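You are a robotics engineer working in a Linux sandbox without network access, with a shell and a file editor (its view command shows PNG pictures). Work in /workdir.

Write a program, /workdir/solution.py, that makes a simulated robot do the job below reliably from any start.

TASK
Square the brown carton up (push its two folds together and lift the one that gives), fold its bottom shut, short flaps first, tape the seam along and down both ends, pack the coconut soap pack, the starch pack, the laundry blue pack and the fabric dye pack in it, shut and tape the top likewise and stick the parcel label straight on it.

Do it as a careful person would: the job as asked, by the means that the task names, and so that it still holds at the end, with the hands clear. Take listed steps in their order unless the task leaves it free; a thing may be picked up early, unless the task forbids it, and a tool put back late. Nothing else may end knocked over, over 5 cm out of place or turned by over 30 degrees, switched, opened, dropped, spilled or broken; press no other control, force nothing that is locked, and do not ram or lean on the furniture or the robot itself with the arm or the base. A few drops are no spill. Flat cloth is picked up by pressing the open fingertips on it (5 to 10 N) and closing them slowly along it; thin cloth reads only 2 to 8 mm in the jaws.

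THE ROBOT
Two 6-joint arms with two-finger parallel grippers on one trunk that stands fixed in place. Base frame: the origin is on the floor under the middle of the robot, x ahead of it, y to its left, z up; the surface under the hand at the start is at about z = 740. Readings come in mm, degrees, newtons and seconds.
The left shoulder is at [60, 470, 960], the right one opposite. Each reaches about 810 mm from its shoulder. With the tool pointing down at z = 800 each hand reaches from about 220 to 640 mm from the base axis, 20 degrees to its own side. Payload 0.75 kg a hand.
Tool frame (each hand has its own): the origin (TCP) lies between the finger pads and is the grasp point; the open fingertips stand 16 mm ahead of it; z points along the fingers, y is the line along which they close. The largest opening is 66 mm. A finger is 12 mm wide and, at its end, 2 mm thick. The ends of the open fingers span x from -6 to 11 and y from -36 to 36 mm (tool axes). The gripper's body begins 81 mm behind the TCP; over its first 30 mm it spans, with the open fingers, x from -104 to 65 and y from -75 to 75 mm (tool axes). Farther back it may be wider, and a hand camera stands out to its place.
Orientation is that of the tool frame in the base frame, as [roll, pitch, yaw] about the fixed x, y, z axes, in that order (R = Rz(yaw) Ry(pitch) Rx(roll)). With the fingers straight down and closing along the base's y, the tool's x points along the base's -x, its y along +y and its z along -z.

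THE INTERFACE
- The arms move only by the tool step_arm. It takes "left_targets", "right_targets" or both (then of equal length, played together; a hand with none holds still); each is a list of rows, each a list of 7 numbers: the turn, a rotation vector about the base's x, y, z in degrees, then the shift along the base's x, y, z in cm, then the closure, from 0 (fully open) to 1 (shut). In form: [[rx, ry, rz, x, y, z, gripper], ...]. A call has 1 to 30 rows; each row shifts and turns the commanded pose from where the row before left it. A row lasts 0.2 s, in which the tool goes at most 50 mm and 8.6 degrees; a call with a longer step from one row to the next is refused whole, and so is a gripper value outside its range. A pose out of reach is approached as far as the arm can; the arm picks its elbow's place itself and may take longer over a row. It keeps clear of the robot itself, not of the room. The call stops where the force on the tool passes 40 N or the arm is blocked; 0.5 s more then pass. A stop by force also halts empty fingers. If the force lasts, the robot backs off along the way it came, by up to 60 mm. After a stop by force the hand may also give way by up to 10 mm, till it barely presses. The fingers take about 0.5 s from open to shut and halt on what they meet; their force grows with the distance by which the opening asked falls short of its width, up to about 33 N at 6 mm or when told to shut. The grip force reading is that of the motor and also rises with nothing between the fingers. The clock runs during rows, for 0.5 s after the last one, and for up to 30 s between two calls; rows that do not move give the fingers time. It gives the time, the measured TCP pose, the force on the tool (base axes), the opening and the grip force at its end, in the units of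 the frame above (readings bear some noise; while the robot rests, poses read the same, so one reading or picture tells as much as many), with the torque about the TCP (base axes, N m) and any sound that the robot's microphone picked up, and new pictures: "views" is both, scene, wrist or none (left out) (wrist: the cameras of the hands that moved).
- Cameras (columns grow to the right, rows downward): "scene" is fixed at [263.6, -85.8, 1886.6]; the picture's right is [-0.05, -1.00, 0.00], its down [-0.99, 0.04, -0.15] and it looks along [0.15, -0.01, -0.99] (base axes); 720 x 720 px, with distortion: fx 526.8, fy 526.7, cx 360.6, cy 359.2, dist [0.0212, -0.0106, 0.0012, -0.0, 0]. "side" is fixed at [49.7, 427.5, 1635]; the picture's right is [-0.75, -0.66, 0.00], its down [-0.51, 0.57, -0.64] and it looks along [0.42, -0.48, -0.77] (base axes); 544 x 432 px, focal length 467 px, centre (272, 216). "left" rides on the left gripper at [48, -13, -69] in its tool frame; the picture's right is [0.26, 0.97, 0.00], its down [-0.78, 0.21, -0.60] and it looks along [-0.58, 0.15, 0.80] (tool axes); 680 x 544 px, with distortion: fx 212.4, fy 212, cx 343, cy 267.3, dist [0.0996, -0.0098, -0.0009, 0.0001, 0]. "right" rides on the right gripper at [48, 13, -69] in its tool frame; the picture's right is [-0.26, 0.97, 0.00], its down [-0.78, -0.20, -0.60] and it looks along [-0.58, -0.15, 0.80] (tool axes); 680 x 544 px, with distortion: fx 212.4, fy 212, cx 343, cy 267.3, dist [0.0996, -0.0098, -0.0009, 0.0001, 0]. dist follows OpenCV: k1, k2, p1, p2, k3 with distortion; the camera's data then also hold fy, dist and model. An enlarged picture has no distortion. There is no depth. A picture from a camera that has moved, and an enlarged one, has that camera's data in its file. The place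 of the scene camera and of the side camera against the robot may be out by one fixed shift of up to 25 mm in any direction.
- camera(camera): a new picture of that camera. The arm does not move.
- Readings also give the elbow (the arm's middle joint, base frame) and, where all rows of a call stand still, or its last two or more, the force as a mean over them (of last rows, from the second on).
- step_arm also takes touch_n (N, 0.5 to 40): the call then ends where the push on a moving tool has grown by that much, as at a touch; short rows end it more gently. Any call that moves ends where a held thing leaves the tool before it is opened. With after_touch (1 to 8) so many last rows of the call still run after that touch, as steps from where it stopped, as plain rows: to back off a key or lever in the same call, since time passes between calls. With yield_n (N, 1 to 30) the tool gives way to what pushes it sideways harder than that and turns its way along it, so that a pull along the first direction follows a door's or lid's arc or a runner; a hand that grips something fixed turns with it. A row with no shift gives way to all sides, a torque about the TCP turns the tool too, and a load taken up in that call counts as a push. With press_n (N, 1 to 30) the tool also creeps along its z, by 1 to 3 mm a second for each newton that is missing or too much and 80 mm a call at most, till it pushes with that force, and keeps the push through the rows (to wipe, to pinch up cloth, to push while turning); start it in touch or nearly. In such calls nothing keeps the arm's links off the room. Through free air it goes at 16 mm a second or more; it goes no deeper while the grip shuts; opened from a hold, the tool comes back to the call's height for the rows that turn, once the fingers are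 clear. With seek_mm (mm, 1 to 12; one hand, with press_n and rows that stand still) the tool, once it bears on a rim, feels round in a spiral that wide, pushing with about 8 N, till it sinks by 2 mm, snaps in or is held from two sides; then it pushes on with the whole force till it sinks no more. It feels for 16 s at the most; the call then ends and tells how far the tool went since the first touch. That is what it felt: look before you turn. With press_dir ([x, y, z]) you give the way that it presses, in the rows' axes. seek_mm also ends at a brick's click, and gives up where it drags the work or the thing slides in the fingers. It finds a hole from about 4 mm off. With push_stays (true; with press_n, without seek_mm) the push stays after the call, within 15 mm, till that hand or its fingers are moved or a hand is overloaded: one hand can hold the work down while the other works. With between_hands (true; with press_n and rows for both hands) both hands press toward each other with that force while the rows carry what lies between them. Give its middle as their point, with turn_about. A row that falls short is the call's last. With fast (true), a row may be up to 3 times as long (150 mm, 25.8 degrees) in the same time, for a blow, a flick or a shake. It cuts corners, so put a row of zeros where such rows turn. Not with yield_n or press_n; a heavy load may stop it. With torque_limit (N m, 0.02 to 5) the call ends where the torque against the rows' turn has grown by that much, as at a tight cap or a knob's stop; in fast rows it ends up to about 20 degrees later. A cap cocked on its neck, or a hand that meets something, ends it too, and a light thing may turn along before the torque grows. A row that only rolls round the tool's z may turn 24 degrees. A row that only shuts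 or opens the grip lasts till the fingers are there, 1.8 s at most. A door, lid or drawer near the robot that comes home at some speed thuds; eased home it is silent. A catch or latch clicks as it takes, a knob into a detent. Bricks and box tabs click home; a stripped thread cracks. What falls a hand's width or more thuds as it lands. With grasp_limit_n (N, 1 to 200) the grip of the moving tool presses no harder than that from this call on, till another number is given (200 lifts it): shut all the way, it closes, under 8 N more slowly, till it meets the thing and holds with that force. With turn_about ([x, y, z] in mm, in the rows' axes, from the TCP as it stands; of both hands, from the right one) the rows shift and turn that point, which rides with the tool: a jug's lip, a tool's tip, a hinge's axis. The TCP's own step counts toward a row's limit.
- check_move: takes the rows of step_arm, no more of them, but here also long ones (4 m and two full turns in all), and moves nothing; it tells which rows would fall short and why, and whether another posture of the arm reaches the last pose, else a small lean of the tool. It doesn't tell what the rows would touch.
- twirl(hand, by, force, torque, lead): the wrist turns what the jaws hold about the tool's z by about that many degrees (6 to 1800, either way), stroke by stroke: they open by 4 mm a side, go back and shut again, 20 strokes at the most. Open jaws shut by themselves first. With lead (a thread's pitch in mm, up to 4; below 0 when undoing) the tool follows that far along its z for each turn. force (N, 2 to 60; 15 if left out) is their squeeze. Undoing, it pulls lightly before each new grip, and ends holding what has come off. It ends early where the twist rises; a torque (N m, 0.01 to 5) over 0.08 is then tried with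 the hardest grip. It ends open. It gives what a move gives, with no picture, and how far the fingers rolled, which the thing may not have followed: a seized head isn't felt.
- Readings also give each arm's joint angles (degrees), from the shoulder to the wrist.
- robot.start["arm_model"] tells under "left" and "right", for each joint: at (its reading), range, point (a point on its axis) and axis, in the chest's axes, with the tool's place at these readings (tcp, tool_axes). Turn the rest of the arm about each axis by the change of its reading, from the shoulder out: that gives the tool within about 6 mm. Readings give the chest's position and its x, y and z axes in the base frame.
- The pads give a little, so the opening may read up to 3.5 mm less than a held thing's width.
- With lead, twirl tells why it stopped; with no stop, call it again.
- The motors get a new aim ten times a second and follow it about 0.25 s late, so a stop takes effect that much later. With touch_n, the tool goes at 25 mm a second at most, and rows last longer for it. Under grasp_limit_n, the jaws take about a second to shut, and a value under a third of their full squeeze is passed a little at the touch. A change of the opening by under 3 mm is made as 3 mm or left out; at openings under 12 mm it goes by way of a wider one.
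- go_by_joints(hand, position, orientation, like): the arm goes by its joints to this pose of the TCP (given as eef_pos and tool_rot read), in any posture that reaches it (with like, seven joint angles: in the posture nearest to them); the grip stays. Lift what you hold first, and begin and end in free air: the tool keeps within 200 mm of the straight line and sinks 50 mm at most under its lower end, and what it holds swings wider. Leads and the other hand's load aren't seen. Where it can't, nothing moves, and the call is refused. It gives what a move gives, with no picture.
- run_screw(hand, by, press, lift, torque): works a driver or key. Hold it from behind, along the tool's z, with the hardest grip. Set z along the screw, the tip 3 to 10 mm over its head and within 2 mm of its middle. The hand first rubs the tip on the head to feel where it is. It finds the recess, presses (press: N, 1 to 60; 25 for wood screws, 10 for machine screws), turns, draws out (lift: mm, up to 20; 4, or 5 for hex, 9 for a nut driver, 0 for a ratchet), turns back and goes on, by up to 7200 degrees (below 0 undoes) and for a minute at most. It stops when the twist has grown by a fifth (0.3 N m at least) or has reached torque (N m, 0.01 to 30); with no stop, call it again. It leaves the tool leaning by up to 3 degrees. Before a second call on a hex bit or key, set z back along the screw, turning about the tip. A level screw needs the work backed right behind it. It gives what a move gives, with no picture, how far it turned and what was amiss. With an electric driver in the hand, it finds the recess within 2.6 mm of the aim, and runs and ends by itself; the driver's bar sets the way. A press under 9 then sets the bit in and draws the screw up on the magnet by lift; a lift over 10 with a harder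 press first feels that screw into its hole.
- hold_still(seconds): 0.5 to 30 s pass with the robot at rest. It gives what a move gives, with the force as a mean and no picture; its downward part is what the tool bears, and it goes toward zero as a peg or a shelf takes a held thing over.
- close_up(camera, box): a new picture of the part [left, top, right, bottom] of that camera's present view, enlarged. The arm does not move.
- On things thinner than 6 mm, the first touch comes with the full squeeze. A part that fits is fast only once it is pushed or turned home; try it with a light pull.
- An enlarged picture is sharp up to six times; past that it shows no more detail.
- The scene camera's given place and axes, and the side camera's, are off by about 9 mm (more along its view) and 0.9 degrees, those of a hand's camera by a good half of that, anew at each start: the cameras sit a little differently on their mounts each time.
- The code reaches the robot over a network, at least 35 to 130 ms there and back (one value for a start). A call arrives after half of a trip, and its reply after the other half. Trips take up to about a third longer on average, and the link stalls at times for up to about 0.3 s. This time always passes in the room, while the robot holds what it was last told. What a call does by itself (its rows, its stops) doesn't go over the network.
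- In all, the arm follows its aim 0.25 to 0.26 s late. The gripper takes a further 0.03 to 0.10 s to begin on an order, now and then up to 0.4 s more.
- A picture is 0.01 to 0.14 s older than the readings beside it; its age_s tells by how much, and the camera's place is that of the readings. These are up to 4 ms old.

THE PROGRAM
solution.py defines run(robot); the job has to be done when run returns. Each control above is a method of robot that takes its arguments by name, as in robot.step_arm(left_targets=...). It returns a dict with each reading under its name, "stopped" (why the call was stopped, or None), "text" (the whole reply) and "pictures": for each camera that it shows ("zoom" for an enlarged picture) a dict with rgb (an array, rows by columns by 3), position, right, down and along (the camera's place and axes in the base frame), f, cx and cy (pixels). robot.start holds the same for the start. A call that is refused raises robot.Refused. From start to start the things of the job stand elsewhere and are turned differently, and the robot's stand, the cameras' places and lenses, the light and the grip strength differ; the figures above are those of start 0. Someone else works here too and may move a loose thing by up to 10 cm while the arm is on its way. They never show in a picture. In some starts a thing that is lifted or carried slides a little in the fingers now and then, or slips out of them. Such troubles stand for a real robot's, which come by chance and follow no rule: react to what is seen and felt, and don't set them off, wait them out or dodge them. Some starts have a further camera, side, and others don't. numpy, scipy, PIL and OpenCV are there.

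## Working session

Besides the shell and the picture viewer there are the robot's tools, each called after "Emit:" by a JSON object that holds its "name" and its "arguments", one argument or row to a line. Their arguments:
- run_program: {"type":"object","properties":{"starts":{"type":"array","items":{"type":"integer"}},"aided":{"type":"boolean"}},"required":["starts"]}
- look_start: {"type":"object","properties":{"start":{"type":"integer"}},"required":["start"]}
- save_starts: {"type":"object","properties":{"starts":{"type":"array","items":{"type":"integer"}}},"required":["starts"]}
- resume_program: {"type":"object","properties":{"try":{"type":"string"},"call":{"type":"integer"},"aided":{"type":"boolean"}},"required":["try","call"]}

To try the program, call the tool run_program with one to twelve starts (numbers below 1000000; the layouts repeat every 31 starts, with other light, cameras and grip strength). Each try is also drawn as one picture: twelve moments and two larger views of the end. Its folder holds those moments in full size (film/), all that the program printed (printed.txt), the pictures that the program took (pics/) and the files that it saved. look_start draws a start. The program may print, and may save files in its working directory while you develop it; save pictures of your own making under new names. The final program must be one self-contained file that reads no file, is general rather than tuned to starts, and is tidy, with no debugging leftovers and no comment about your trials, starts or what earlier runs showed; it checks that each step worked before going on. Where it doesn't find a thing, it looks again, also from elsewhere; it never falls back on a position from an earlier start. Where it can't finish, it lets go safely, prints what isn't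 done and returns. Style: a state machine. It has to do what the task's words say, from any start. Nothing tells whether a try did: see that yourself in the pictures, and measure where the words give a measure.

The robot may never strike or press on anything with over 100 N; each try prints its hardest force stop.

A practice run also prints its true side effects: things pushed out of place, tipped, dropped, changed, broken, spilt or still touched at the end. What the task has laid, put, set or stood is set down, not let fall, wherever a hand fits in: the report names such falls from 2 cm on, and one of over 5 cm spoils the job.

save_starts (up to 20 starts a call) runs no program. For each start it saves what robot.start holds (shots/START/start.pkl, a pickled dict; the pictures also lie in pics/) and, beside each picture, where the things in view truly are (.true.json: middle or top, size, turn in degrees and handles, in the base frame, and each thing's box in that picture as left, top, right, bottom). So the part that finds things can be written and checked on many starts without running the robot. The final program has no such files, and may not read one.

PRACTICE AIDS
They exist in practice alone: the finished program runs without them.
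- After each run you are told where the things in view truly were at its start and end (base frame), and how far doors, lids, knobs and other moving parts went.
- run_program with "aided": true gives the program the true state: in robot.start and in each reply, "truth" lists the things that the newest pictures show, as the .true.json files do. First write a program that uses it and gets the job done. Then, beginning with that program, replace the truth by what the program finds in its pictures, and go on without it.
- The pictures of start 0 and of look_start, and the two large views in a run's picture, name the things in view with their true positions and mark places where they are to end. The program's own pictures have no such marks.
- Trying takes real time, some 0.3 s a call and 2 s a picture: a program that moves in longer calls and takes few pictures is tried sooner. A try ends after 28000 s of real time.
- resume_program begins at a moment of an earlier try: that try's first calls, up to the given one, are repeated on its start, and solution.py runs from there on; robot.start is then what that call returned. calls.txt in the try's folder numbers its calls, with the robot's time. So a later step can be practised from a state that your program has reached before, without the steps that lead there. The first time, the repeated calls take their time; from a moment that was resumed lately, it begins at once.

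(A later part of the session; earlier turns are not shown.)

```bash
cd /workdir && sed -n 520,1040p src/d_job.py
```

```text
        option = body.choose([(side, lean) for lean in (GUN_LEAN, 8, 25) for side in (1, -1)], plan)
        body.swing({"right": plan(option)["right"][0]})
        G = self.confirm("tape gun", "right")
        _, at, *sliding, above = plan(option)["right"]
        self.take_handle(at, 200)
        body.move({"right": sliding}, 10, 5)
        body.grip("right", 0.4)
        body.move({"right": above}, 15)
        if not self.find_gun().near(goal, 15, 12):
            raise Trouble("the tape gun did not slide to its place")

    def lifting(self, G):
        """The waypoints that raise the handle of the gun lying at G, with its nose on the table, and then lift it."""
        def plan(twist):
            H = Place(*G.at(*GUN_GRIP)[:2], G.heading + twist)
            ways = []
            for droop, lean in zip(np.linspace(0, GUN_ANGLE, 5), np.linspace(GUN_LEAN, 0, 5)):
                R = leaning(-H.n, (-H.u, lean))
                handle = Z * (GUN_HEIGHT + GUN_GRIP[2]) - H.u * GUN_NOSE
                ways.append(Way(H.at(GUN_NOSE) + turn(H.n * droop) @ handle + R @ FINGERTIPS, R))
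            return {"right": [Way(ways[0].p + Z * 120, ways[0].R), *ways, Way(ways[-1].p + Z * 100 + X * 35, R)]}

        return plan(self.body.choose(sorted(range(-16, 17), key=abs), plan, 1.5))["right"]

    def fetch_gun(self):
        """Grips the handle lightly and raises it, so that the gun swings in the jaws with its nose on the table."""
        body, arm, places = self.body, self.body.arms["right"], (self.gun_home, self.gun_aside)
        body.grip("right", 0.25)
        G = self.find_gun()
        if arm.leeway(self.lifting(G)) < 0:
            self.gun_home, self.gun_aside = places
            self.slide_gun(self.gun_aside)
        body.swing({"right": self.lifting(self.seen["tape gun"].place)[0]._replace(grip=0.25)})
        _, flat, *raised, lifted = self.lifting(self.confirm("tape gun", "right"))
        self.take_handle(flat, 12)
        self.gun_axes = np.stack([vec(cos(GUN_ANGLE), 0, sin(GUN_ANGLE)), -Y, vec(sin(GUN_ANGLE), 0, -cos(GUN_ANGLE))], 1)
        arm.weight, arm.weight_at = GUN_WEIGHT * 0.75, ZERO
        body.move({"right": raised}, 10)
        body.grip("right", 1.0, grasp_limit_n=200)
        arm.weight, arm.weight_at = GUN_WEIGHT, self.gun_axes @ (GUN_BALANCE - GUN_GRIP)
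        body.move({"right": lifted}, 14)
        self.check_gun()
        return self.hold_flaps

    def measure_gun(self):
        """Measures how the gun sits in the fingers and makes its roller the working point; False if it isn't seen."""
        arm = self.body.arms["right"]
        hold = self.body.holds("right") and self.eyes.gun_in_hand((self.gun_axes @ -GUN_GRIP, self.gun_axes))
        if hold:
            handle, self.gun_axes = hold
            arm.point = handle + self.gun_axes @ GUN_ROLLER
            arm.load = [cylinder(handle + self.gun_axes @ vec(x, y, 0), self.gun_axes, r + 14, 34) for x, y, r in GUN_DISCS]
        return bool(hold)

    def check_gun(self):
        if not self.measure_gun():
            raise Trouble("the tape gun does not sit in the fingers")

    def roller(self, u, z, tilt, push=ZERO, twist=0):
        """The roller's middle over the seam, z above the shut flaps, the handle tilted toward the far end.

        The gun gives in the jaws before its roller bears on a wall, so the hand may twist on about its grip.
        It also leans a little across the seam, so that the load swings it against the hand's body and not away.
        """
        K = self.carton
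        upright = np.stack([-Z, K.u, -K.n], 1) @ pitch(1.5 + tilt / 40)
        gun, hand = (turn(-K.n * angle) @ upright for angle in (tilt, tilt + twist))
        p = K.at(u, 0, SEAM_HEIGHT[self.face] + z) + (hand - gun) @ (GUN_ROLLER - GUN_GRIP)
        return Way(p, hand @ self.gun_axes.T, None, push)

    def on_wall(self, end, z, tilt, out=0):
        """The roller pressed on the near (1) or the far (-1) end wall."""
        return self.roller(end * (ROLLING + out), z + self.droop, tilt, -end * self.carton.u * 4.5, -end * self.twist)

    def roll_wall(self, end, start, stop):
        """Rolls along an end wall, and again with more pressure unless the tape is heard to unroll."""
        body, tilt = self.body, WALL_TILT[end]
        for attempt, twist in enumerate(WALL_TWIST[end] + vec(0, 3, 5)):
            self.twist = self.droop = 0
            if attempt:
                body.move({"right": self.roller(end * (ROLLING + 14), start, tilt)}, 4)
            self.measure_gun()
            landing = [self.roller(end * (ROLLING + 14), start, tilt), self.on_wall(end, start, tilt)]
            self.twist = twist
            body.move({"right": [*landing, self.on_wall(end, start, tilt)]}, 4)
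            self.droop = np.clip(-4 - body.miss("right")[2], 0, 8)
            body.sounds = []
            body.move({"right": self.on_wall(end, stop, tilt)}, 3)
            if "rip" in body.sounds and body.miss("right")[2] < 12:
                return True
        return False

    def hold_flaps(self):
        """Presses both long flaps down with the open left hand."""
        body = self.body
        K = self.carton
        top = SEAM_HEIGHT[self.face]
        R = leaning(K.n, (-K.u, 45))
        body.swing({"left": Way(K.at(-40, 0, top + 100), R, 0.15)})
        self.confirm("carton", "scene", "left")
        body.move({"left": [Way(K.at(5, 0, top + 65)), Way(K.at(5, 0, top + 47))]}, 12)
        body.settle("left")
        body.move({"left": [Way(K.at(5, 0, top + 27), push=-Z * 8), Way(K.at(5, 0, top + 4), R, 0.5, -Z * 20)]}, 5)
        return self.start_tape

    def start_tape(self):
        """Rolls the tape up the near end."""
        body, roller, depth, tilt = self.body, self.roller, TAPE_DOWN[self.face][0], WALL_TILT[1]
        body.swing({"right": roller(ROLLING + 35, 25, 6)})
        self.check_gun()
        body.move({"right": [roller(ROLLING + 22, -15, 0), roller(ROLLING + 14, -depth, tilt)]}, 15)
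        body.settle("right", within=2)
        if not self.roll_wall(1, -depth, -10):
            raise Trouble("the tape did not take hold")
        return self.round_edge

    def round_edge(self):
        """Rolls up over the near edge and along the first part of the seam."""
        body, roller = self.body, self.roller
        body.move({"right": [self.on_wall(1, 10, WALL_TILT[1]), roller(110, 24, 0), roller(92, 22, 0)]}, 4)
        body.sounds = []
        body.move({"right": [roller(92, 12, 0, -Z * 14), roller(58, 12, 10, -Z * 14)]}, 4)
        if set(body.sounds) & {"rip", "snap"} != {"rip"}:
            raise Trouble("the tape did not come round the edge")
        return self.shift_hold

    def shift_hold(self):
        """Moves the left hand off the seam, while the roller keeps the flaps down."""
        body, K, top = self.body, self.carton, SEAM_HEIGHT[self.face]
        self.nudge({"left": Z * 18}, 6)
        body.move({"left": [Way(K.at(-20, 10, top + 35), grip=1.0),
                            Way(K.at(-50, 58, top + 25), leaning(K.n, (K.n, 42), (-K.u, 20)))]}, 12)
        self.track_carton()
        body.move({"left": [Way(self.carton.at(-50, 58, top + 3)), Way(push=-Z * 22)]}, 6)
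        return self.tape_seam

    def tape_seam(self):
        """Rolls the rest of the seam, up to the far edge."""
        body = self.body
        body.sounds = []
        body.move({"right": self.roller(-94, 12, 10, -Z * 14)}, 8)
        behind = np.clip(body.miss("right") @ self.carton.u, 0, 10)
        self.track_carton()
        body.move({"right": self.roller(-102 - behind, 12, 10, -Z * 14)}, 4)
        return self.tape_far_end

    def tape_far_end(self):
        """Carries the tape over the far edge and rolls it down the wall."""
        body, roller, tilt = self.body, self.roller, WALL_TILT[-1]
        body.move({"right": [roller(-ROLLING - 10, 17, 20), roller(-ROLLING - 20, 0, 50), roller(-ROLLING - 14, -23, tilt)]}, 6, 5)
        self.strip_whole = set(body.sounds) & {"rip", "snap"} == {"rip"}
        self.roll_wall(-1, -23, -TAPE_DOWN[self.face][1])
        return self.cut_tape

    def cut_tape(self):
        """Tips the blade into the tape."""
        body, depth = self.body, TAPE_DOWN[self.face][1]
        for rise, tilt in ((3, 52), (3, 45), (3, 40), (3, 35), (4, 30), (7, 25), (12, 20)):
            if "snap" not in body.sounds:
                blade = max(0, 25 * cos(tilt) - 10 * sin(tilt) - ROLLER_RADIUS)
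                body.move({"right": self.on_wall(-1, rise - depth, tilt, blade)}, 3, 3)
        return self.clear_seam

    def clear_seam(self):
        body, K, roller = self.body, self.carton, self.roller
        body.move({"right": [roller(-ROLLING - 33, -35, 38), roller(-ROLLING - 45, 0, 25), roller(-ROLLING - 20, 50, 5)]}, 14)
        self.nudge({"left": Z * 30})
        self.nudge({"left": Z * 60 + K.n * 30 - K.u * 40}, 25)
        self.park("left")
        body.move({"right": roller(ROLLING + 30, 35, 8)})
        if not self.strip_whole or "snap" not in body.sounds:
            raise Trouble("the tape was not laid and cut in one piece")
        self.done.add(f"tape the {self.face}")
        return self.lay_gun_down

    def near_home(self, within):
        """The gun's place on the way from where it belongs to where it was slid aside."""
        way = self.gun_aside.centre - self.gun_home.centre
        return self.gun_home.shifted(way * min(1, within / (np.linalg.norm(way) + 1)))

    def gun_rest(self):
        """The gun stays aside while the carton stands bottom up; then it goes as near home as the carton allows."""
        if self.face == "bottom":
            return self.gun_aside
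        return min(map(self.near_home, (0, 7, 14, 21, 28)), key=lambda G: crowding(self.carton, "top", G))

    def lay_gun_down(self):
        body, arm = self.body, self.body.arms["right"]
        arm.point = FINGERTIPS
        above, flat, *raised, lifted = self.lifting(self.gun_rest())
        body.swing({"right": lifted})
        body.move({"right": raised[-1]}, 10)
        arm.unload()
        body.move({"right": [*raised[-2::-1], Way(flat.p - Z * 2, flat.R)]}, 10)
        body.grip("right", 0.25, grasp_limit_n=200)
        body.move({"right": above}, 15)
        return self.tidy_gun

    def tidy_gun(self):
        def near(G, goal, distance):
            return G.moved(GUN_BALANCE[0]).near(goal.moved(GUN_BALANCE[0]), distance, 18)

        rest = self.gun_rest()
        if not near(self.find_gun(), rest, 28 if rest.near(self.gun_home, 10, 5) else 14):
            self.slide_gun(rest)
        if near(self.seen["tape gun"].place, self.gun_home, 45):
            self.done.add("put the tape gun back")
        return self.check_seam

    def check_seam(self):
        """Makes sure that the flaps lie shut, that the gap between them shows nowhere and that both ends are taped."""
        top = SEAM_HEIGHT[self.face]
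        seen = self.find_carton(standing(self.face, 90, 90, 12), standing(self.face, 88, 53, 12))
        if f"tape the {self.face}" not in self.done:
            return self.fetch_gun
        if seen.shape[1::2].min() < 75 or self.eyes.bare_seam(seen.place, top) or not self.tape_shows(top - 34, *HANDS):
            self.done.remove(f"tape the {self.face}")
            raise Trouble("the tape does not cover the seam and both ends")
        return self.turn_over if self.face == "bottom" else self.fetch_label

    # ---- turning it over and packing it

    def turn_over(self):
        """Squeezes the carton by its long walls; the open left hand rolls it about a corner of the right fingers."""
        body = self.body
        K, S, aloft = self.carton, self.choose_station("top", self.near_home(28)), Place(375, -10, -28)
        balance, wall = 96, WIDTH / 2 + CARD

        def hold(P, z, lean, roll, gap=0.0, push=18):
            aim = -P.n * sin(lean) - Z * cos(lean)
            left = Way(P.at(0, wall + gap + 8.5 * cos(lean), z), axes(aim, turn(P.n * roll) @ -P.u), 0.45, -P.n * push)
            right = Way(P.at(0, -wall - gap - 2, z), leaning(P.n, (-P.n, 52), (P.u, 35)) @ yaw(-20), 1.0, P.n * push)
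            return left, right

        def both(poses, *pace):
            body.move(dict(zip(HANDS, map(list, zip(*poses)))), *pace)

        def rolled(way):
            return [hold(aloft, 205, 90, way * a) for a in (0, 60, 120, 180)]

        body.arms["left"].point, body.arms["right"].point = FINGERTIPS + X * 2.5, FINGER_CORNER
        way = body.choose((1, -1), lambda way: {"left": [pose[0] for pose in rolled(way)]})
        body.swing(dict(zip(HANDS, hold(K, 215, 60, 0, 30, 0))))
        self.confirm("carton", "scene", *HANDS)
        both([hold(K, balance, 60, 0, 14, 0)], 15)
        body.settle(*HANDS)
        both([hold(K, balance, 60, 0, 0, 0), hold(K, balance, 60, 0)], 4)
        both([hold(K, balance + 40, 60, 0)], 12)
        if (body.miss("right") - body.miss("left")) @ K.n > 25:
            raise Trouble("the carton is not between the hands")
        both([hold(K, 195, 70, 0), *rolled(way)], 12, 6)
        self.face, self.station = "top", S
        rest = SEAM_HEIGHT["bottom"] - balance
        both([hold(S, 150, 72, 180), hold(S, rest + 15, 66, 180)], 12, 5)
        both([hold(S, rest - 2, 66, 180), hold(S, rest - 2, 66, 180, 0, 0), hold(S, rest, 66, 180, 14, 0)], 4)
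        both([hold(S, 215, 55, 180, 30, 0)], 15)
        for arm in body.arms.values():
            arm.unload()
        return self.check_turn

    def check_turn(self):
        """The carton's outline is the same either way up, so the tape at the foot of an end wall has to tell."""
        self.find_carton(standing("top", 0, 0, 3), near=self.station)
        if not self.tape_shows(32, "left"):
            self.face = "bottom"
            raise Trouble("the carton did not turn over")
        return self.spread_flaps

    def spread_flaps(self):
        """Bends the long flaps outward, to make room for the hand."""
        body, K = self.body, self.carton

        def both(poses, step):
            body.move({hand: [self.at_long_flap(K, hand, *pose) for pose in poses] for hand in HANDS}, step)

        body.swing({hand: self.at_long_flap(K, hand, 0, 110, -30) for hand in HANDS})
        self.confirm("carton", "scene", *HANDS)
        both([(0, 62, -24)], 14)
        body.settle(*HANDS, within=2.5)
        both([(0, 60, -11), (-10, 60, -10, -2), (-20, 60, -8, -3), (-35, 58, -6, -5), (-50, 58, -5, -6), (-65, 58, -4, -7)], 5)
        body.wait(3)
        both([(-45, 60, -6, -2), (-25, 62, -14), (-10, 115, -20)], 12)
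        if self.find_carton(standing("top", 0, SPREAD["top"]), standing("top", 0, -10, 12)).shape[1::2].max() > -22:
            raise Trouble("a long flap did not stay spread")
        return self.fetch_pack

    def next_pack(self):
        return next((name for name in PACKS if f"pack the {name}" not in self.done), None)

    def fetch_pack(self):
        """Takes the next pack from wherever it lies."""
        body, K, name = self.body, self.carton, self.next_pack()
        try:
            P = self.find_from_above("left", lying_pack(name), self.seen[name].place, (130, 130), range(-90, 90, 10))
        except Trouble:
            P = self.find_from_above("left", lying_pack(name), K.moved(0, 40), (260, 260), range(-90, 90, 10))
        (_, width, height), lean = PACKS[name][0], PACKING[name][2]
        toward = unit((P.centre - SHOULDER["left"]) * [1, 1, 0])
        obstacles = [Block(K, 227, 250, 180)]
        if Block(K, LENGTH, WIDTH, 100).distance(P.centre[None]) < 0:
            obstacles = [wall for side in (1, -1) for wall in (Block(K.moved(side * (LENGTH / 2 + 50)), 100, 300, 175),
                                                               Block(K.moved(0, side * (WIDTH / 2 + 50)), 300, 100, 105))]

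        def plan(option):
            roll, more, facing, pull = option
            F = Place(*P.centre[:2], P.heading + facing)
            R = turn(F.u * roll) @ leaning(F.n, (-F.u, lean + more))
            tip = F.at(0, 0, TRAY_FLOOR + height - PACK_BITE)
            above = tip + Z * 40 - R[:, 2] * 30
            return {"left": [Way(p, R) for p in (above + Z * 140 - toward * pull, above + Z * 60 - toward * pull / 2, above, tip)]}

        option = body.choose(product((0, 8, -8, 16, -16), (0, 8, -8, 14), (0, 180), (0, 80, 130)), plan, 6, obstacles)
        high, over, _, _ = plan(option)["left"]
        body.swing({"left": high._replace(grip=0.0)})
        body.move({"left": over})
        P = self.confirm(name, "left")
        *lifted, at = plan(option)["left"]
        body.move({"left": [lifted[-1], at]}, 14)
        body.settle("left")
        if abs(body.grip("left", 1.0) - width) > 6:
            body.grip("left", 0.0)
            raise Trouble(f"the {name} is not in the fingers")
        body.move({"left": lifted[::-1]}, 14)
        return self.stow_pack

    def stow_pack(self):
        body, K, name = self.body, self.carton, self.next_pack()
        (length, width, height), (u, n, lean) = PACKS[name][0], PACKING[name]
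        roll, low = 12 * np.sign(n), FLOOR + height - PACK_BITE + 10

        def inside(u, n, z, lean, roll=0):
            return Way(K.at(u, n, z), turn(K.u * roll) @ leaning(K.n, (-K.u, lean)))

        def plan(lean):
            return {"left": [inside(-40, 0, 240, 25), inside(-12, 0, 140, max(lean, 10)),
                             inside((u - 12) / 2, n / 3, 95, lean, roll / 3), inside(u, n * 0.85, low + 25, lean, roll)]}

        lean = body.choose([lean + more for more in (0, 4, 8, 12)], plan)
        outside, entry = inside(-140, 40, 250, 25), plan(lean)["left"]
        body.swing({"left": outside})
        self.confirm("carton", "scene", "right")
        body.move({"left": entry[:2]}, 16)
        body.settle("left", within=2)
        body.move({"left": [*entry[2:], inside(u, n - 4 * np.sign(n), low, lean, roll)]}, 8)
        body.grip("left", 1 - (width + 8) / FULL_OPENING)
        body.move({"left": [*entry[::-1], outside]}, 16)
        slot = self.find_carton(standing("top", 0, SPREAD["top"])).place.moved(u, n)
        spots = np.mgrid[-length / 3:length / 3:9j, -width / 3:width / 3:5j, FLOOR + height:200:200].T[0]
        if self.eyes.look(["scene"], slot.centre, 200)[0].evidence(BROWN, slot.placed(spots)).mean() > 0.3:
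            raise Trouble(f"the {name} is not in its place in the carton")
        self.done.add(f"pack the {name}")
        return self.fetch_pack if self.next_pack() else self.fold_short_flaps

    # ---- the label

    def at_label(self, F, u, z, dip, grip=None):
        """The right fingertips on a label that points along F.u and slopes down by dip."""
        askew = self.label_hold[0]
        along, normal = F.u * cos(dip) - Z * sin(dip), F.u * sin(dip) + Z * cos(dip)
        return Way(F.at(u, 0, z), axes(along * cos(askew) + F.n * sin(askew), normal), grip)

    def label_place(self):
        """Along the seam on the left flap, pointing so that the hand comes from the right."""
        return self.carton.moved(0, LABEL_ASIDE, 0 if self.label_hold[0] > 0 else 180)

    def label_ways(self, F):
        """Brings the label's far end down on the carton and lowers the near end round it."""
        top, free, steeper = SEAM_HEIGHT["top"], LABEL[0] - LABEL_BITE, (abs(self.label_hold[0]) - 30) / 3
        arc = [self.at_label(F, LABEL[0] / 2 - free * cos(slope), top + 3 + free * sin(slope), dip + steeper)
               for slope, dip in ((48, 38), (36, 36), (24, 34), (13, 33), (5, 32))]
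        return [Way(arc[0].p + Z * 50, arc[0].R), *arc]

    def fetch_label(self):
        body = self.body
        L = self.find_label()
        bite, shelf = LABEL_BITE - LABEL[0] / 2, FEEDER[2]
        between = Way(vec(400, -280, 1050), leaning(-X))

        def plan(option):
            self.label_hold = option
            dip = option[1]
            poses = ((bite - 32, shelf + 80, dip, 0.55), (bite - 30, shelf + 12, dip), (bite, shelf, dip),
                     (bite - 12, shelf + 35, dip), (bite - 15, shelf + 150, dip))
            return {"right": [*[self.at_label(L, *pose) for pose in poses], between, *self.label_ways(self.label_place())]}

        option = body.choose([(askew, dip) for dip in (35, 42) for askew in (30, 40, -30, -40, 48, -48)], plan, 4)
        body.swing({"right": plan(option)["right"][0]})
        L = self.confirm("label", "scene", "right")
        before, at, *lifted = plan(option)["right"][1:5]
        body.move({"right": before}, 12)
        body.settle("right")
        body.move({"right": at}, 6)
        body.settle("right")
        body.grip("right", 1.0)
        body.move({"right": lifted}, 8)
        body.swing({"right": between})
        return self.lay_label

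    def lay_label(self):
        """Allows for how the label sits in the fingers, lays it down and pins it with the left hand before letting go."""
        body, K, F, top = self.body, self.carton, self.label_place(), SEAM_HEIGHT["top"]
        body.swing({"right": self.label_ways(F)[0]})
        self.confirm("carton", "scene", "left")
        tips = body.pose("right")[0]
        T = Place(*tips[:2], F.heading)
        held = self.find([held_label(tips[2] - TABLE, 45)], T, (20, 20), range(-24, 25, 6),
                         lambda attempt: self.from_aside(attempt, ["left"]))
        twist, bite = wrap(held.place.heading - T.heading) * cos(held.shape[0]), LABEL[0] / 2 - LABEL_BITE
        above, *arc = self.label_ways(F.moved(-bite, 0, -twist).moved(bite, -T.local(held.place.centre)[1]))
        body.move({"right": above})
        body.swing({"left": Way(F.at(35, 0, top + 90) + K.n * 50, leaning(K.u, (K.n, 36), (-K.u, 5)), 1.0)})
        body.move({"right": arc[0]}, 10)
        body.settle("right")
        self.label_down = True
        body.move({"right": arc[1:]}, 6)
        body.move({"left": [Way(F.at(30, 0, top + 30) + K.n * 5), Way(F.at(30, 0, top + 1)), Way(push=-Z * 10)]}, 8)
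        body.move({"left": Way(F.at(0, 0, top + 1))}, 6)
        body.grip("right", 0.75)
        body.move({"right": [Way(arc[-1].p - F.u * 28 + Z * 6), Way(arc[-1].p - F.u * 45 + Z * 90)]}, 6)
        self.nudge({"left": Z * 50})
        self.park("right")
        return self.press_label

    def press_label(self):
        body = self.body
        F, top = self.carton.moved(0, LABEL_ASIDE), SEAM_HEIGHT["top"]
        R = leaning(F.n, (-F.u, 28))
        body.swing({"left": Way(F.at(0, 0, top + 50), R, 0.2)})
        for u, grip in ((0, 0.2), (44, 0.2), (44, 0.8), (-44, 0.8), (-44, 0.2)):
            body.move({"left": [Way(F.at(u, 0, top + 20), grip=grip), Way(F.at(u, 0, top + 3)), Way(push=-Z * 12),
                                Way(push=ZERO), Way(F.at(u, 0, top + 20))]}, 10)
        self.nudge({"left": Z * 60})
        K = self.find_carton(standing("top", 90, 90, 3)).place
        L = self.find([flat_label(top)], self.label_place(), (50, 50), range(-24, 25, 6), self.from_aside).place
        corners = np.abs(K.local(upright_box(L, (*LABEL, 0), 0, WHITE)[0][1])).max(0)
        if abs(wrap(L.heading - K.heading, 180)) > 8 or corners[0] > END_WALL or corners[1] > WIDTH / 2 + 2 * CARD:
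            print("The label is on the carton, but not straight on its top.")
        else:
            self.done.add("stick the label on")
        return None

    # ---- after a trouble

    def recover(self, failed):
        """Takes the hands out of the work, looks at how things stand and gives the state to go on from."""
        body = self.body
        if body.holds("right") and body.arms["right"].weight:
            self.withdraw("right", "left")
            self.park("left")
            return self.lay_gun_down
        if failed == self.stow_pack and body.holds("left"):
            self.withdraw("left")
            self.find_carton(self.seen["carton"].thing, hands=["right"])
            return failed
        if failed == self.lay_label and not self.label_down:
            return self.recover_label()
        self.release(failed)
        if failed in (self.make_room, self.square, self.stand_up):
            seen = self.find_carton(lying(FLAT, 0.2), lying(20), lying(50), lying(83), standing("bottom", 0, 0, 3))
            if len(seen.shape) == 1 and seen.shape[0] < 70:
                return self.size_up
            self.done.add("square the carton up")
            return self.stand_up if len(seen.shape) == 1 else self.fold_short_flaps
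        if failed in (self.fold_short_flaps, self.fold_long_flaps):
            seen = self.find_carton(*[standing(self.face, short, long, 15) for short, long
                                      in ((85, SPREAD[self.face]), (85, 0), (88, 53), (45, SPREAD[self.face]), (0, SPREAD[self.face]))])
            return self.fold_long_flaps if seen.shape[1::2].max() > 30 else self.fold_short_flaps
        if self.gun_handled or failed in (self.fetch_gun, self.check_seam):
            return self.tidy_gun
        if failed in (self.turn_over, self.check_turn):
            if self.face == "top":
                return self.check_turn
            self.find_carton(standing("bottom", 90, 90, 3))
            return self.turn_over
        if failed == self.spread_flaps:
            self.find_carton(standing("top", 0, 0, 12), standing("top", 0, SPREAD["top"], 12))
        elif self.done:
            self.find_carton(self.seen["carton"].thing)
        return {self.stow_pack: self.fetch_pack, self.lay_label: self.press_label}.get(failed, failed)

    def recover_label(self):
        """Keeps the fingers shut on the label, unless it is seen to be on the feeder still."""
        self.withdraw("right", "left")
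        self.find_carton(self.seen["carton"].thing)
        try:
            self.find_label()
        except Trouble:
            return self.lay_label
        return self.fetch_label

    def release(self, failed):
        """Sets down what is being carried, lets go and takes the hands clear."""
        body = self.body
        if failed == self.turn_over and body.arms["left"].point[0]:
            self.set_down(*HANDS)
            across = unit(body.aim("left")[0] - body.aim("right")[0])
            self.nudge({"left": across * 15, "right": -across * 15})
        for hand in HANDS:
            if body.arms[hand].grip == 1 and body.opening(hand) > 2 and failed != self.fetch_label:
                self.set_down(hand)
        self.let_go(*HANDS)

    def give_up(self, failed):
        """Leaves the work as it is, with the tape gun back on the table and the hands clear."""
        def lay_gun_down():
            if self.body.holds("right") and self.body.arms["right"].weight:
                self.withdraw("right", "left")
                self.lay_gun_down()

        for step in (lay_gun_down, lambda: self.release(failed), lambda: self.park(*HANDS)):
            try:
                step()
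            except Trouble as trouble:
                print(f"While letting go: {trouble}.")
```

```bash
cd /workdir && cat src/b_vision.py src/c_eyes.py
```

```text
# ------------------------------------------------------------------ pictures

Colour = namedtuple("Colour", "hues plain full")
Colour.__doc__ = "A colour's range of hues, and how strongly a bare background and the colour itself show it."
BROWN, BLUE, WHITE = Colour((14, 42), 0.06, 0.2), Colour((195, 245), 0.03, 0.15), Colour(None, 0.5, 0.9)
GREEN, YELLOW, RED = Colour((100, 165), 0.03, 0.11), Colour((39.5, 70), 0.04, 0.17), Colour((-30, 12), 0.03, 0.15)
CORNERS = np.array([(a, b, c) for a in (0, 1) for b in (0, 1) for c in (0, 1)], float)
Edges = namedtuple("Edges", "view ends share target normal scale tried")
Edges.__doc__ = "Points of an outline (each between two vertices of a model) and where a picture shows them."
Fit = namedtuple("Fit", "values doubt support edges")
Fit.__doc__ = "The fitted values, their uncertainty, the share of the outline in view that agrees (nan if hidden), and the edges."


def cuboid(corner, a, b, c):
    return corner + CORNERS @ np.array([a, b, c])


def cylinder(centre, axes_, radius, half):
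    a = np.arange(0, 360, 15)
    rim = centre + radius * (np.outer(cos(a), axes_[:, 0]) + np.outer(sin(a), axes_[:, 1]))
    return np.concatenate([rim + axes_[:, 2] * half, rim - axes_[:, 2] * half])


def sample(image, pixels):
    """The image's values at an array (rows by columns by 2) of pixel positions; zero outside it."""
    return cv2.remap(image, pixels.astype(np.float32), None, cv2.INTER_LINEAR)


class View:
    """A picture, the place of its camera and which of its pixels the arms leave free."""

    def __init__(self, camera, picture, position, axes_):
        self.camera, self.position, self.axes = camera, position, axes_
        self.rgb = cv2.GaussianBlur(picture["rgb"].astype(np.float32), (0, 0), 0.7)
        self.focal, self.centre = vec(picture["f"], picture.get("fy", picture["f"])), vec(picture["cx"], picture["cy"])
        self.distortion = picture.get("dist", np.zeros(5))
        self.free = np.pad(np.ones(np.subtract(self.rgb.shape[:2], 4), np.float32), 2)
        self.grey, self.maps = vec(150, 150, 150), {}

    def rays(self, points):
        """The points on the plane one unit ahead of the camera, and their depths."""
        c = (points - self.position) @ self.axes
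        return c[..., :2] / np.maximum(c[..., 2:], 1.0), c[..., 2]

    def project(self, points):
        xy = self.rays(points)[0]
        xy = xy * np.minimum(1, 2.4 / (np.linalg.norm(xy, axis=-1, keepdims=True) + 1e-9))
        k1, k2, p1, p2, k3 = self.distortion
        x, y = xy[..., 0], xy[..., 1]
        r = x * x + y * y
        radial = 1 + r * (k1 + r * (k2 + r * k3))
        bent = (x * radial + 2 * p1 * x * y + p2 * (r + 2 * x * x), y * radial + p1 * (r + 2 * y * y) + 2 * p2 * x * y)
        return np.stack(bent, -1) * self.focal + self.centre - 0.5

    def hide(self, vertices):
        """Marks the pixels behind a convex body as not free."""
        points = (vertices[:, None] + (vertices - vertices[:, None]) * vec(0, 0.25, 0.5)[:, None, None, None]).reshape(-1, 3)
        points = points[self.rays(points)[1] > 4]
        if len(points) > 2:
            cv2.fillConvexPoly(self.free, cv2.convexHull(self.project(points).astype(np.int32)), 0.0)

    def table_grey(self):
        """The commonest of the greyer colours in the table's plane."""
        grid = np.stack(np.meshgrid(np.arange(290, 640, 8.0), np.arange(-600, 500, 8.0), [TABLE]), -1)[:, :, 0]
        pixels = self.project(grid)
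        colours = sample(self.rgb, pixels)[sample(self.free, pixels) > 0.99] + 8
        chroma = np.log(colours / colours.mean(1, keepdims=True))
        middle = ZERO
        for share in (40, 40, 30):
            off = np.linalg.norm(chroma - middle, axis=1)
            middle = np.median(chroma[off <= np.percentile(off, share)], 0)
        colours = colours[off <= np.percentile(off, share)]
        return np.median(colours, 0) - 8

    def map(self, colour):
        """How much of the colour each pixel has, and that as a share of the pixel's brightness."""
        if colour not in self.maps:
            rgb = self.rgb / self.grey.astype(np.float32)
            most, least = rgb.max(2), rgb.min(2)
            if colour.hues:
                off = np.abs(wrap(cv2.cvtColor(rgb, cv2.COLOR_RGB2HSV)[..., 0] - sum(colour.hues) / 2))
                amount = (most - least) * np.clip((np.ptp(colour.hues) / 2 - off) / 4 + 0.5, 0, 1).astype(np.float32)
                self.maps[colour] = amount, amount / (most + least + 0.15)
            else:
                self.maps[colour] = (least / np.percentile(least, 99.5),) * 2
        return self.maps[colour]

    def evidence(self, colour, points):
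        """For a grid of points: 1 where they have the colour, -1 where they lack it, 0 where they aren't seen."""
        pixels = self.project(points)
        share = (sample(self.map(colour)[1], pixels) - colour.plain) / (colour.full - colour.plain)
        return (2 * np.clip(share, 0, 1) - 1) * sample(self.free, pixels) * (self.rays(points)[1] > 10)

    def outline(self, parts, colour, spacing):
        """Points on the joint outline of a model's parts of one colour, as pairs of vertices and shares between them."""
        vertices = np.concatenate([part for _, part in parts])
        flat, depth = self.rays(vertices)
        hulls, first = [], 0
        for tint, part in parts:
            own = np.arange(first, first + len(part))
            first += len(part)
            if depth[own].min() > 10:
                hulls.append((tint, own[cv2.convexHull(flat[own].astype(np.float32), returnPoints=False)[:, 0]]))
        rows = []
        for index, (tint, hull) in enumerate(hulls):
            for a, b in zip(hull, np.roll(hull, -1)):
                count = int(round(np.linalg.norm(vertices[a] - vertices[b]) / spacing)) if tint == colour else 0
                rows += [(index, a, b, (k + 0.5) / count) for k in range(count)]
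        rows = np.array(rows).reshape(-1, 4)
        owner, ends, share = rows[:, 0], rows[:, 1:3].astype(int), rows[:, 3:]
        points, depth = self.rays(between(vertices, ends, share))
        along = flat[ends[:, 1]] - flat[ends[:, 0]]
        out = along[:, ::-1] * [1, -1] / (np.linalg.norm(along, axis=1) * depth + 1e-9)[:, None]
        keep = np.ones(len(rows), bool)
        for index, (tint, hull) in enumerate(hulls):
            sides = flat[np.roll(hull, -1)] - flat[hull]
            if tint in (colour, None):
                for beyond in (0.7, 4):
                    d = (points + out * beyond)[:, None] - flat[hull]
                    keep &= (owner == index) | (sides[:, 0] * d[..., 1] - sides[:, 1] * d[..., 0] < 0).any(1)
        return ends[keep], share[keep]

    def edges(self, parts, colour, reach, spacing):
        """Looks across a model's outline, up to reach mm each way, for the step from the colour to the background."""
        vertices = np.concatenate([part for _, part in parts])
        ends, share = self.outline(parts, colour, spacing)
        points = between(vertices, ends, share)
        pixels = self.project(points)
        along = self.project(between(vertices, ends, share + 0.01)) - pixels
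        normal = along[:, ::-1] * [1, -1] / (np.linalg.norm(along, axis=1, keepdims=True) + 1e-9)
        scale = self.rays(points)[1] / self.focal[0]
        keep = np.zeros(len(points), bool)
        if len(points):
            keep = sample(self.free, np.stack([pixels - normal * 3, pixels + normal * 3])).min(0) > 0.99
        if not keep.any():
            return Edges(self, ends[keep], share[keep], pixels[keep], normal[keep], scale[keep], 0)
        ends, share, pixels, normal, scale = (a[keep] for a in (ends, share, pixels, normal, scale))
        half = int(3 * np.clip(2 / np.median(scale), 2, 5))
        far = int(3 * min(70, max(2.5, reach / np.median(scale))))
        steps = np.arange(-far - half, far + half + 1) / 3
        lines = pixels[:, None] + steps[:, None] * normal[:, None]
        amount, ratio = (sample(image, lines) for image in self.map(colour))
        slope = np.sign(np.arange(half, -half - 1, -1))[None] / half
        drop = cv2.filter2D(amount, -1, slope)[:, half:-half]
        contrast = (ratio[:, :-2 * half] - ratio[:, 2 * half:]) / (colour.full - colour.plain)
        free = sample(self.free, lines)
        drop *= (contrast > 0.4) & (free[:, :-2 * half] > 0.99) & (free[:, 2 * half:] > 0.99)
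        best = (drop * (1 - 0.4 * np.abs(steps[half:-half]) * 3 / far)).argmax(1)
        found = (drop[np.arange(len(best)), best] > 0) & (best > 0) & (best < 2 * far)
        near = np.abs(np.arange(2 * far + 1) - best[:, None]) <= half
        weight = np.maximum(drop - 0.7 * drop[np.arange(len(best)), best][:, None], 0) * near + 1e-9 * near
        target = pixels + normal * (weight @ steps[half:-half] / weight.sum(1))[:, None]
        return Edges(self, ends[found], share[found], target[found], normal[found], scale[found], len(found))


def between(vertices, ends, share):
    return vertices[ends[:, 0]] * (1 - share) + vertices[ends[:, 1]] * share


def misfit(edges, parts):
    """How far, in mm, a model's outline lies outside the edges that were seen."""
    vertices = np.concatenate([part for _, part in parts])
    return np.concatenate([((e.view.project(between(vertices, e.ends, e.share)) - e.target) * e.normal).sum(1) * e.scale
                           for e in edges])


def fit(views, model, guess, spread, reaches=(24, 14, 8, 5, 4), spacing=6):
    """Fits a model, which gives convex (colour, vertices) parts for some values, to its outline in the views."""
    guess, spread = np.array(guess, float), np.array(spread, float)
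    values = guess.copy()
    for reach in reaches:
        parts = model(values)
        edges = [view.edges(parts, colour, reach, spacing) for view in views for colour in {c for c, _ in parts if c}]
        errors = misfit(edges, parts)
        if len(errors) < 12:
            return Fit(values, spread, 0.0 if sum(e.tried for e in edges) > 20 else np.nan, edges)
        slopes = np.stack([misfit(edges, model(values + step)) - errors for step in np.diag(spread * 0.01)], 1) * 100
        step, trust = np.zeros(len(values)), 1 / (reach / 2.5) ** 2
        for width in np.linspace(reach / 2, reach / 4, 6):
            weighted = slopes.T * trust / (1 + ((errors + slopes @ step) / width) ** 2) ** 2
            variance = np.linalg.inv(weighted @ slopes + np.eye(len(values)))
            step = -variance @ (weighted @ errors + (values - guess) / spread)
        values = values + step * spread
    good = np.sum(np.abs(misfit(edges, model(values))) < 3)
    return Fit(values, np.sqrt(np.diag(variance)) * spread, good / max(sum(e.tried for e in edges), 30), edges)


def search(views, model, near, reach, turns, height, cell=3.0, gaps=1):
    """For each of turns, the place within reach of near where a model's shadow best covers its colours; the best first."""
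    radius = max(np.linalg.norm((part - near.centre)[:, :2], axis=1).max() for _, part in model(near)) + 80
    half = (np.ceil((np.array(reach) + radius) / cell) * np.ones(2)).astype(int)
    grid = near.at(z=height) + cell * np.stack(np.meshgrid(*[np.arange(-k, k + 1) for k in half], [0], indexing="ij"), -1)[:, :, 0]
    size = int(np.ceil(radius / cell))
    colours = {colour for colour, _ in model(near) if colour}
    filler = cv2.getStructuringElement(cv2.MORPH_ELLIPSE, (int(gaps / cell) | 1,) * 2)
    evidence = {(view, colour): cv2.morphologyEx(view.evidence(colour, grid), cv2.MORPH_CLOSE, filler)
                for view in views for colour in colours}
    found = []
    for turned in turns:
        parts, score, area = model(near.moved(turned=turned)), 0, 0
        for (view, colour), seen in evidence.items():
            shadow = np.zeros((2 * size + 1,) * 2, np.float32)
            for tint, part in parts:
                rays = part - view.position
                cast = view.position + rays * ((TABLE + height - view.position[2]) / np.minimum(rays[:, 2:], -20))
                cells = ((cast - near.centre)[:, 1::-1] / cell + size) * 8
                if tint == colour:
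                    cv2.fillConvexPoly(shadow, cv2.convexHull(cells.astype(np.int32)), 1.0, shift=3)
            ring = cv2.dilate(shadow, np.ones((9, 9))) - shadow
            score = score + cv2.matchTemplate(seen, shadow - ring, cv2.TM_CCORR)
            area += shadow.sum() + ring.sum()
        i, j = np.unravel_index(score.argmax(), score.shape)
        found.append((score[i, j] / area, Place(*grid[i + size, j + size, :2], near.heading + turned)))
    return [place for _, place in sorted(found, key=lambda pair: -pair[0])]


# ------------------------------------------------------------------ the things

LENGTH, WIDTH, CARD, FLAP = 220.0, 150.0, 3.5, 76.5     # the carton between its creases, its card, a flap
LONG_WALL, SHORT_WALL = 101.0, 93.0                     # the walls' heights
END_WALL = LENGTH / 2 + CARD                            # its outer face, from the carton's middle
FLAT = 2.0                                              # the angle between the walls of the flat carton
MIDDLE = {"bottom": 127.0, "top": 52.3}                 # of the walls above the table, with that face up
GUN_ROLL, GUN_ROLLER, GUN_HEIGHT = vec(129.5, 27.3, 0), vec(235, -33, 0), 29.3
PACKS = {"coconut soap pack": ((95, 52, 36), GREEN), "starch pack": ((90, 50, 34), YELLOW),
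         "laundry blue pack": ((70, 46, 30), BLUE), "fabric dye pack": ((80, 48, 28), RED)}
TRAY, TRAY_FLOOR = (265, 190, 10), 4.5
LABEL, LABEL_BITE = (114.0, 76.0), 12.0                 # and how far in from its end it is pinched
FEEDER, FEEDER_AHEAD = (120, 118, 75), 27.0             # and how far its middle is beyond the label's

Thing = namedtuple("Thing", "name model usual spread height gaps doubt", defaults=(1, 1.2))
Thing.__doc__ = """What to look for: model(place, shape) gives its parts, and shape lies within about spread of usual.

Its colour shows at about height, with gaps up to that wide; a sighting may leave its place in that much doubt."""


class Sighting(namedtuple("Sighting", "thing place shape doubt support")):
    """Where a thing was seen, how uncertain that is, and the share of its outline in view that agrees."""

    def sure(self):
        return self.support > 0.55 and self.doubt < self.thing.doubt


def carton(origin, frame, skew, upper=(0, 0, 0, 0), lower=0):
    """The carton's walls and flaps; origin is the middle of a long wall's inner face, the frame's z the tube's axis."""
    u, n, w = frame.T
    across = (u * cos(skew) + n * sin(skew)) * WIDTH
    hinges = [origin - u * LENGTH / 2, origin + u * LENGTH / 2, origin + u * LENGTH / 2 + across, origin - u * LENGTH / 2 + across]
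    parts = []
    for a, b, height, angle in zip(hinges, hinges[1:] + hinges[:1], (LONG_WALL, SHORT_WALL) * 2, upper):
        along = unit(b - a)
        inward = n * (along @ u) - u * (along @ n)
        parts.append(cuboid(a - w * height / 2, b - a, w * height, -inward * CARD))
        for end, fold in ((w, angle), (-w, lower)):
            reach, normal = end * cos(fold) + inward * sin(fold), end * sin(fold) - inward * cos(fold)
            root = a + along * 2.5 + end * height / 2 - (inward + normal) * CARD / 2
            parts.append(cuboid(root, b - a - along * 5, reach * FLAP, normal * CARD))
    return [(BROWN, part) for part in parts]


def lying_carton(K, skew, lift=0.0, tilt=ZERO):
    return carton(K.at(z=CARD + lift), turn(tilt) @ np.stack([K.u, Z, K.n], 1), skew)


def standing_carton(K, face, skew, flaps):
    """The flaps' angles go round from the long one on the -n side."""
    origin = K.at(-cos(skew) * WIDTH / 2, -sin(skew) * WIDTH / 2, MIDDLE[face])
    return carton(origin, yaw(K.heading), skew, flaps, 90 if face == "top" else 0)


def tape_gun(origin, frame):
    """Its handle, roll and hub; origin is in the handle, the frame's x runs to the nose and its z along the roll's axis."""
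    handle = cuboid(origin + frame @ vec(-58, -9.7, -14.5), *(frame * [127, 19.4, 29]).T)
    middle = origin + frame @ GUN_ROLL
    return [(BLUE, handle), (BROWN, cylinder(middle, frame, 53.4, 24.6)),
            (BLUE, cylinder(middle + frame[:, 2] * 24.4, frame, 36.8, 0.1))]


def upright_box(P, size, foot, colour):
    return [(colour, cuboid(P.at(-size[0] / 2, -size[1] / 2, foot), P.u * size[0], P.n * size[1], Z * size[2]))]


def lying(skew, spread=10):
    return Thing("carton", lambda K, shape: lying_carton(K, *shape), [skew], [spread], 10 + 75 * sin(skew))


def standing(face, short, long, spread=6):
    """The carton with that face up and its upper flaps folded in by about these angles."""
    loose = face == "bottom" and short < 45
    return Thing("carton", lambda K, shape: standing_carton(K, face, shape[0], shape[1:]),
                 [90, long, short, long, short], [6 if loose else 1.5, *[spread] * 4], MIDDLE[face] + 20)


def lying_pack(name):
    size, colour = PACKS[name]
    return Thing(name, lambda P, shape: upright_box(P, np.subtract(size, [2.5, 1.5, 0]), TRAY_FLOOR, colour), [], [], size[2], 45)


def held_label(height, slope):
    """The label hanging from fingertips at that height; its shape is its slope and its bank."""
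    def model(P, shape):
        along, across, normal = (yaw(P.heading) @ pitch(shape[0]) @ turn(X * shape[1])).T
        corner = P.at(z=height) - along * LABEL_BITE - across * LABEL[1] / 2
        return [(WHITE, cuboid(corner, along * LABEL[0], across * LABEL[1], normal * 0.2))]

    return Thing("label", model, [slope, 0], [6, 8], height - 40, doubt=2.5)


def flat_label(height):
    return Thing("label", lambda P, shape: upright_box(P, (*LABEL, 0.2), height, WHITE), [], [], height)


LYING_GUN = Thing("tape gun", lambda G, shape: tape_gun(G.at(z=GUN_HEIGHT), yaw(G.heading)), [], [], 45)


def arm_parts(arm, q, opening):
    """Convex bodies that cover an arm: its fingers, then its hand, links and load."""
    elbow, wrist, R, _ = links(arm.hand, q + arm.offset)
    elbow, wrist = elbow + arm.shift, wrist + arm.shift
    tcp = wrist + R[:, 2] * HAND
    rims = [(-10, 15, 6, 20), (-20, 24, 30, -30), (-30, 34, 46, -81)]
    fingers = [tcp + np.array([(x, side * (opening / 2 + y), z) for back, front, thick, z in rims
                               for x in (back, front) for y in (-3, thick)]) @ R.T for side in (1, -1)]
    ball = np.concatenate([np.eye(3), -np.eye(3), (CORNERS - 0.5) * 1.2]) * 58
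    return fingers, [tcp + HULL @ R.T * 1.12, np.concatenate([wrist + ball, elbow + ball]),
                     np.concatenate([elbow + ball, SHOULDER[arm.hand] + ball]),
                     np.concatenate([wrist + ball, tcp - R[:, 2] * 130 + ball]), *[tcp + part @ R.T for part in arm.load]]


def axes_of(picture):
    return Rotation.from_matrix(np.stack([picture["right"], picture["down"], picture["along"]], 1)).as_matrix()


class Eyes:
    """The cameras, their calibration against the arms, and the finding of things."""

    def __init__(self, body):
        self.body = body
        pictures = body.reading["pictures"]
        self.scene = pictures["scene"]
        self.scene_error = np.zeros(6)
        self.lenses, self.greys = {}, {}
        for hand in HANDS:
            R = Rotation.from_euler("xyz", body.reading[hand + "_tool_rot"], degrees=True).as_matrix()
            self.lenses[hand] = R.T @ (pictures[hand]["position"] - body.reading[hand + "_eef_pos"]), R.T @ axes_of(pictures[hand])
        self.greys = {camera: self.view(camera, pictures[camera]).table_grey() for camera in ("scene", *HANDS)}
        self.overview = self.view("scene", self.scene)

    def camera_place(self, camera, q):
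        if camera == "scene":
            return self.scene["position"] + self.scene_error[3:], turn(self.scene_error[:3]) @ axes_of(self.scene)
        arm, (position, axes_) = self.body.arms[camera], self.lenses[camera]
        p, R = forward(camera, q + arm.offset)
        return p + arm.shift + R @ (position + arm.mount[3:]), R @ turn(arm.mount[:3]) @ axes_

    def view(self, camera, picture):
        body = self.body
        q = None if camera == "scene" else body.joints(camera)
        view = View(camera, picture, *self.camera_place(camera, q))
        view.joints = q
        for hand in HANDS:
            fingers, rest = arm_parts(body.arms[hand], body.joints(hand), body.opening(hand))
            for part in fingers + (rest[1:3] if hand == camera else rest):
                view.hide(part)
        view.grey = self.greys.get(camera, view.grey)
        return view

    def look(self, cameras, target, extent):
        """New views; that of the scene camera is enlarged to show extent mm round the target."""
        views = []
        for camera in cameras:
            if camera == "scene":
                size = np.array(self.overview.rgb.shape[1::-1])
                half = min(self.scene["f"] * extent / np.linalg.norm(target - self.overview.position), size.min() / 2)
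                middle = np.clip(self.overview.project(target), half, size - half)
                reply = self.body.call("close_up", camera=camera, box=[int(v) for v in (*middle - half, *middle + half)])
                views.append(self.view(camera, reply["pictures"]["zoom"]))
            else:
                views.append(self.view(camera, self.body.call("camera", camera=camera)["pictures"][camera]))
        return views

    def refine(self, views, thing, place, shape, reaches=(24, 14, 8, 5, 4)):
        found = fit(views, lambda x: thing.model(Place(*x[:3]), x[3:]), [*place.centre[:2], place.heading, *shape],
                    [30, 30, 12, *thing.spread], reaches, 6 if thing.name == "carton" else 3)
        return Sighting(thing, Place(*found.values[:3]), found.values[3:], found.doubt[:3].max(), found.support)

    def locate(self, views, things, near, reach, turns):
        """The best sighting of one of these things within reach of near and turned from it by about one of turns."""
        sightings = []
        for thing in things:
            places = search(views, lambda P: thing.model(P, thing.usual), near, reach, turns, thing.height, gaps=thing.gaps)
            while places:
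                sightings.append(self.refine(views, thing, places[0], thing.usual))
                if sightings[-1].support > 0.85 and sightings[-1].sure():
                    return sightings[-1]
                places = [P for P in places if abs(wrap(P.heading - places[0].heading, 180)) > 30]
        return max(sightings, key=lambda sighting: np.nan_to_num(sighting.support))

    def gun_in_hand(self, hold):
        """The gun's handle and axes in the right tool's frame, which are about as hold gives them; None if it isn't there."""
        p, R = self.body.pose("right")
        tcp = p - R @ self.body.arms["right"].point

        def held(x):
            frame = turn(x[3:]) @ hold[1]
            return hold[0] + x[:3] + (hold[1] - frame) @ hold[1].T @ -hold[0], frame

        found = fit(self.look(["right"], p, 0), lambda x: tape_gun(tcp + R @ held(x)[0], R @ held(x)[1]),
                    np.zeros(6), [5, 0.5, 5, 0.7, 6, 0.7], (16, 10, 6, 4, 3), 3)
        return held(found.values) if found.support > 0.5 else None

    def bare_seam(self, K, height):
        """Whether the gap between the shut flaps shows anywhere as a dark line."""
        view = self.look(["scene"], K.at(z=height), 150)[0]
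        pixels = view.project(K.placed(np.moveaxis(np.mgrid[-102:102, -24:25, height:height + 1], 0, -1)[:, :, 0]))
        light = sample(view.rgb, pixels).sum(2).reshape(17, 12, -1).mean(1)
        dip = 1 - light / np.maximum(cv2.morphologyEx(light, cv2.MORPH_CLOSE, np.ones((1, 11))), 1)
        clear = sample(view.free, pixels).reshape(17, -1).min(1) > 0.99
        return (dip[clear, 8:-8] > 0.1).any()

    def taped(self, view, K, end, height):
        """Whether tape shows on an end wall at that height, by its colour against the bare card on either side."""
        across, up = np.meshgrid(np.arange(-56, 57, 2.0), height + np.arange(-4, 5, 2.0))
        pixels = view.project(K.placed(np.stack([np.full_like(up, end * END_WALL), across, up], -1)))
        colours = np.log(sample(view.rgb, pixels) + 8)
        left, strip, right = (np.median(colours[np.abs(across - middle) <= 12], 0) for middle in (-44, 0, 44))
        return np.linalg.norm(strip - (left + right) / 2) > 0.08

    def sight_flat(self, view, K, close=False):
        """The flat carton's edges in one picture, close to K or wherever the camera's error puts them; None if unclear."""
        if not close:
            K = search([view], lambda K: lying_carton(K, FLAT), K, 70, range(-9, 10, 3), 10, 4)[0]
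        found = fit([view], lambda x: lying_carton(Place(*x[:3]), FLAT, x[3], vec(*x[4:], 0)),
                    [*K.centre[:2], K.heading, 0, 0, 0], [30, 30, 6, 15, 4, 4], (30, 20, 12, 8, 5, 3)[2 * close:])
        return found.edges[0] if found.support > (0.6 if close else 0.7) else None

    def calibrate(self, K, views):
        """Learns how the arms and cameras sit from the clearest views of the flat carton, then from all that agree."""
        edges = [e for e in (self.sight_flat(view, K) for view in views) if e]
        for least in (2, 5):
            cameras = [e.view.camera for e in edges]
            if "scene" not in cameras or min(map(cameras.count, HANDS)) < least:
                raise Trouble("the cameras did not see enough of the carton")
            left_over, K = self.adjust(K, views, edges)
            edges = [e for e in (self.sight_flat(view, K, True) for view in views) if e]
        if left_over > 1.2:
            raise Trouble("the cameras do not agree on the carton")
        self.overview = self.view("scene", self.scene)
        return K

    def adjust(self, K, views, edges):
        """Fits the arms' offsets and the cameras' places to the flat carton's edges; gives the misfit left, in mm."""
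        arms = [self.body.arms[hand] for hand in HANDS]
        spread = vec(*[*[1.5] * 3, *[3] * 3, 10, 10, 3, *[0.5] * 3, *[3] * 3, 0.5] * 2, *[0.7] * 3, *[15] * 3, 0.5, 40, 40, 5)

        def errors(scaled):
            x = scaled * spread
            for arm, own in zip(arms, (x[:16], x[16:32])):
                arm.offset, arm.shift, arm.mount = own[:6], own[6:9], own[9:15]
            self.scene_error = x[32:38]
            blur = {"left": x[15], "right": x[31], "scene": x[38]}
            for view in views:
                view.position, view.axes = self.camera_place(view.camera, view.joints)
            halo = np.concatenate([blur[e.view.camera] * e.scale for e in edges])
            return misfit(edges, lying_carton(K.moved(*x[39:]), FLAT)) + halo

        def residuals(scaled, width):
            off = errors(scaled)
            return np.concatenate([off / np.sqrt(1 + np.abs(off) / width) / 3, scaled])

        scaled = np.zeros(len(spread))
        for width in (100, 1):
            scaled = least_squares(residuals, scaled, args=(width,), max_nfev=12, ftol=1e-3).x
        return np.median(np.abs(errors(scaled))), K.moved(*(scaled * spread)[39:])
```

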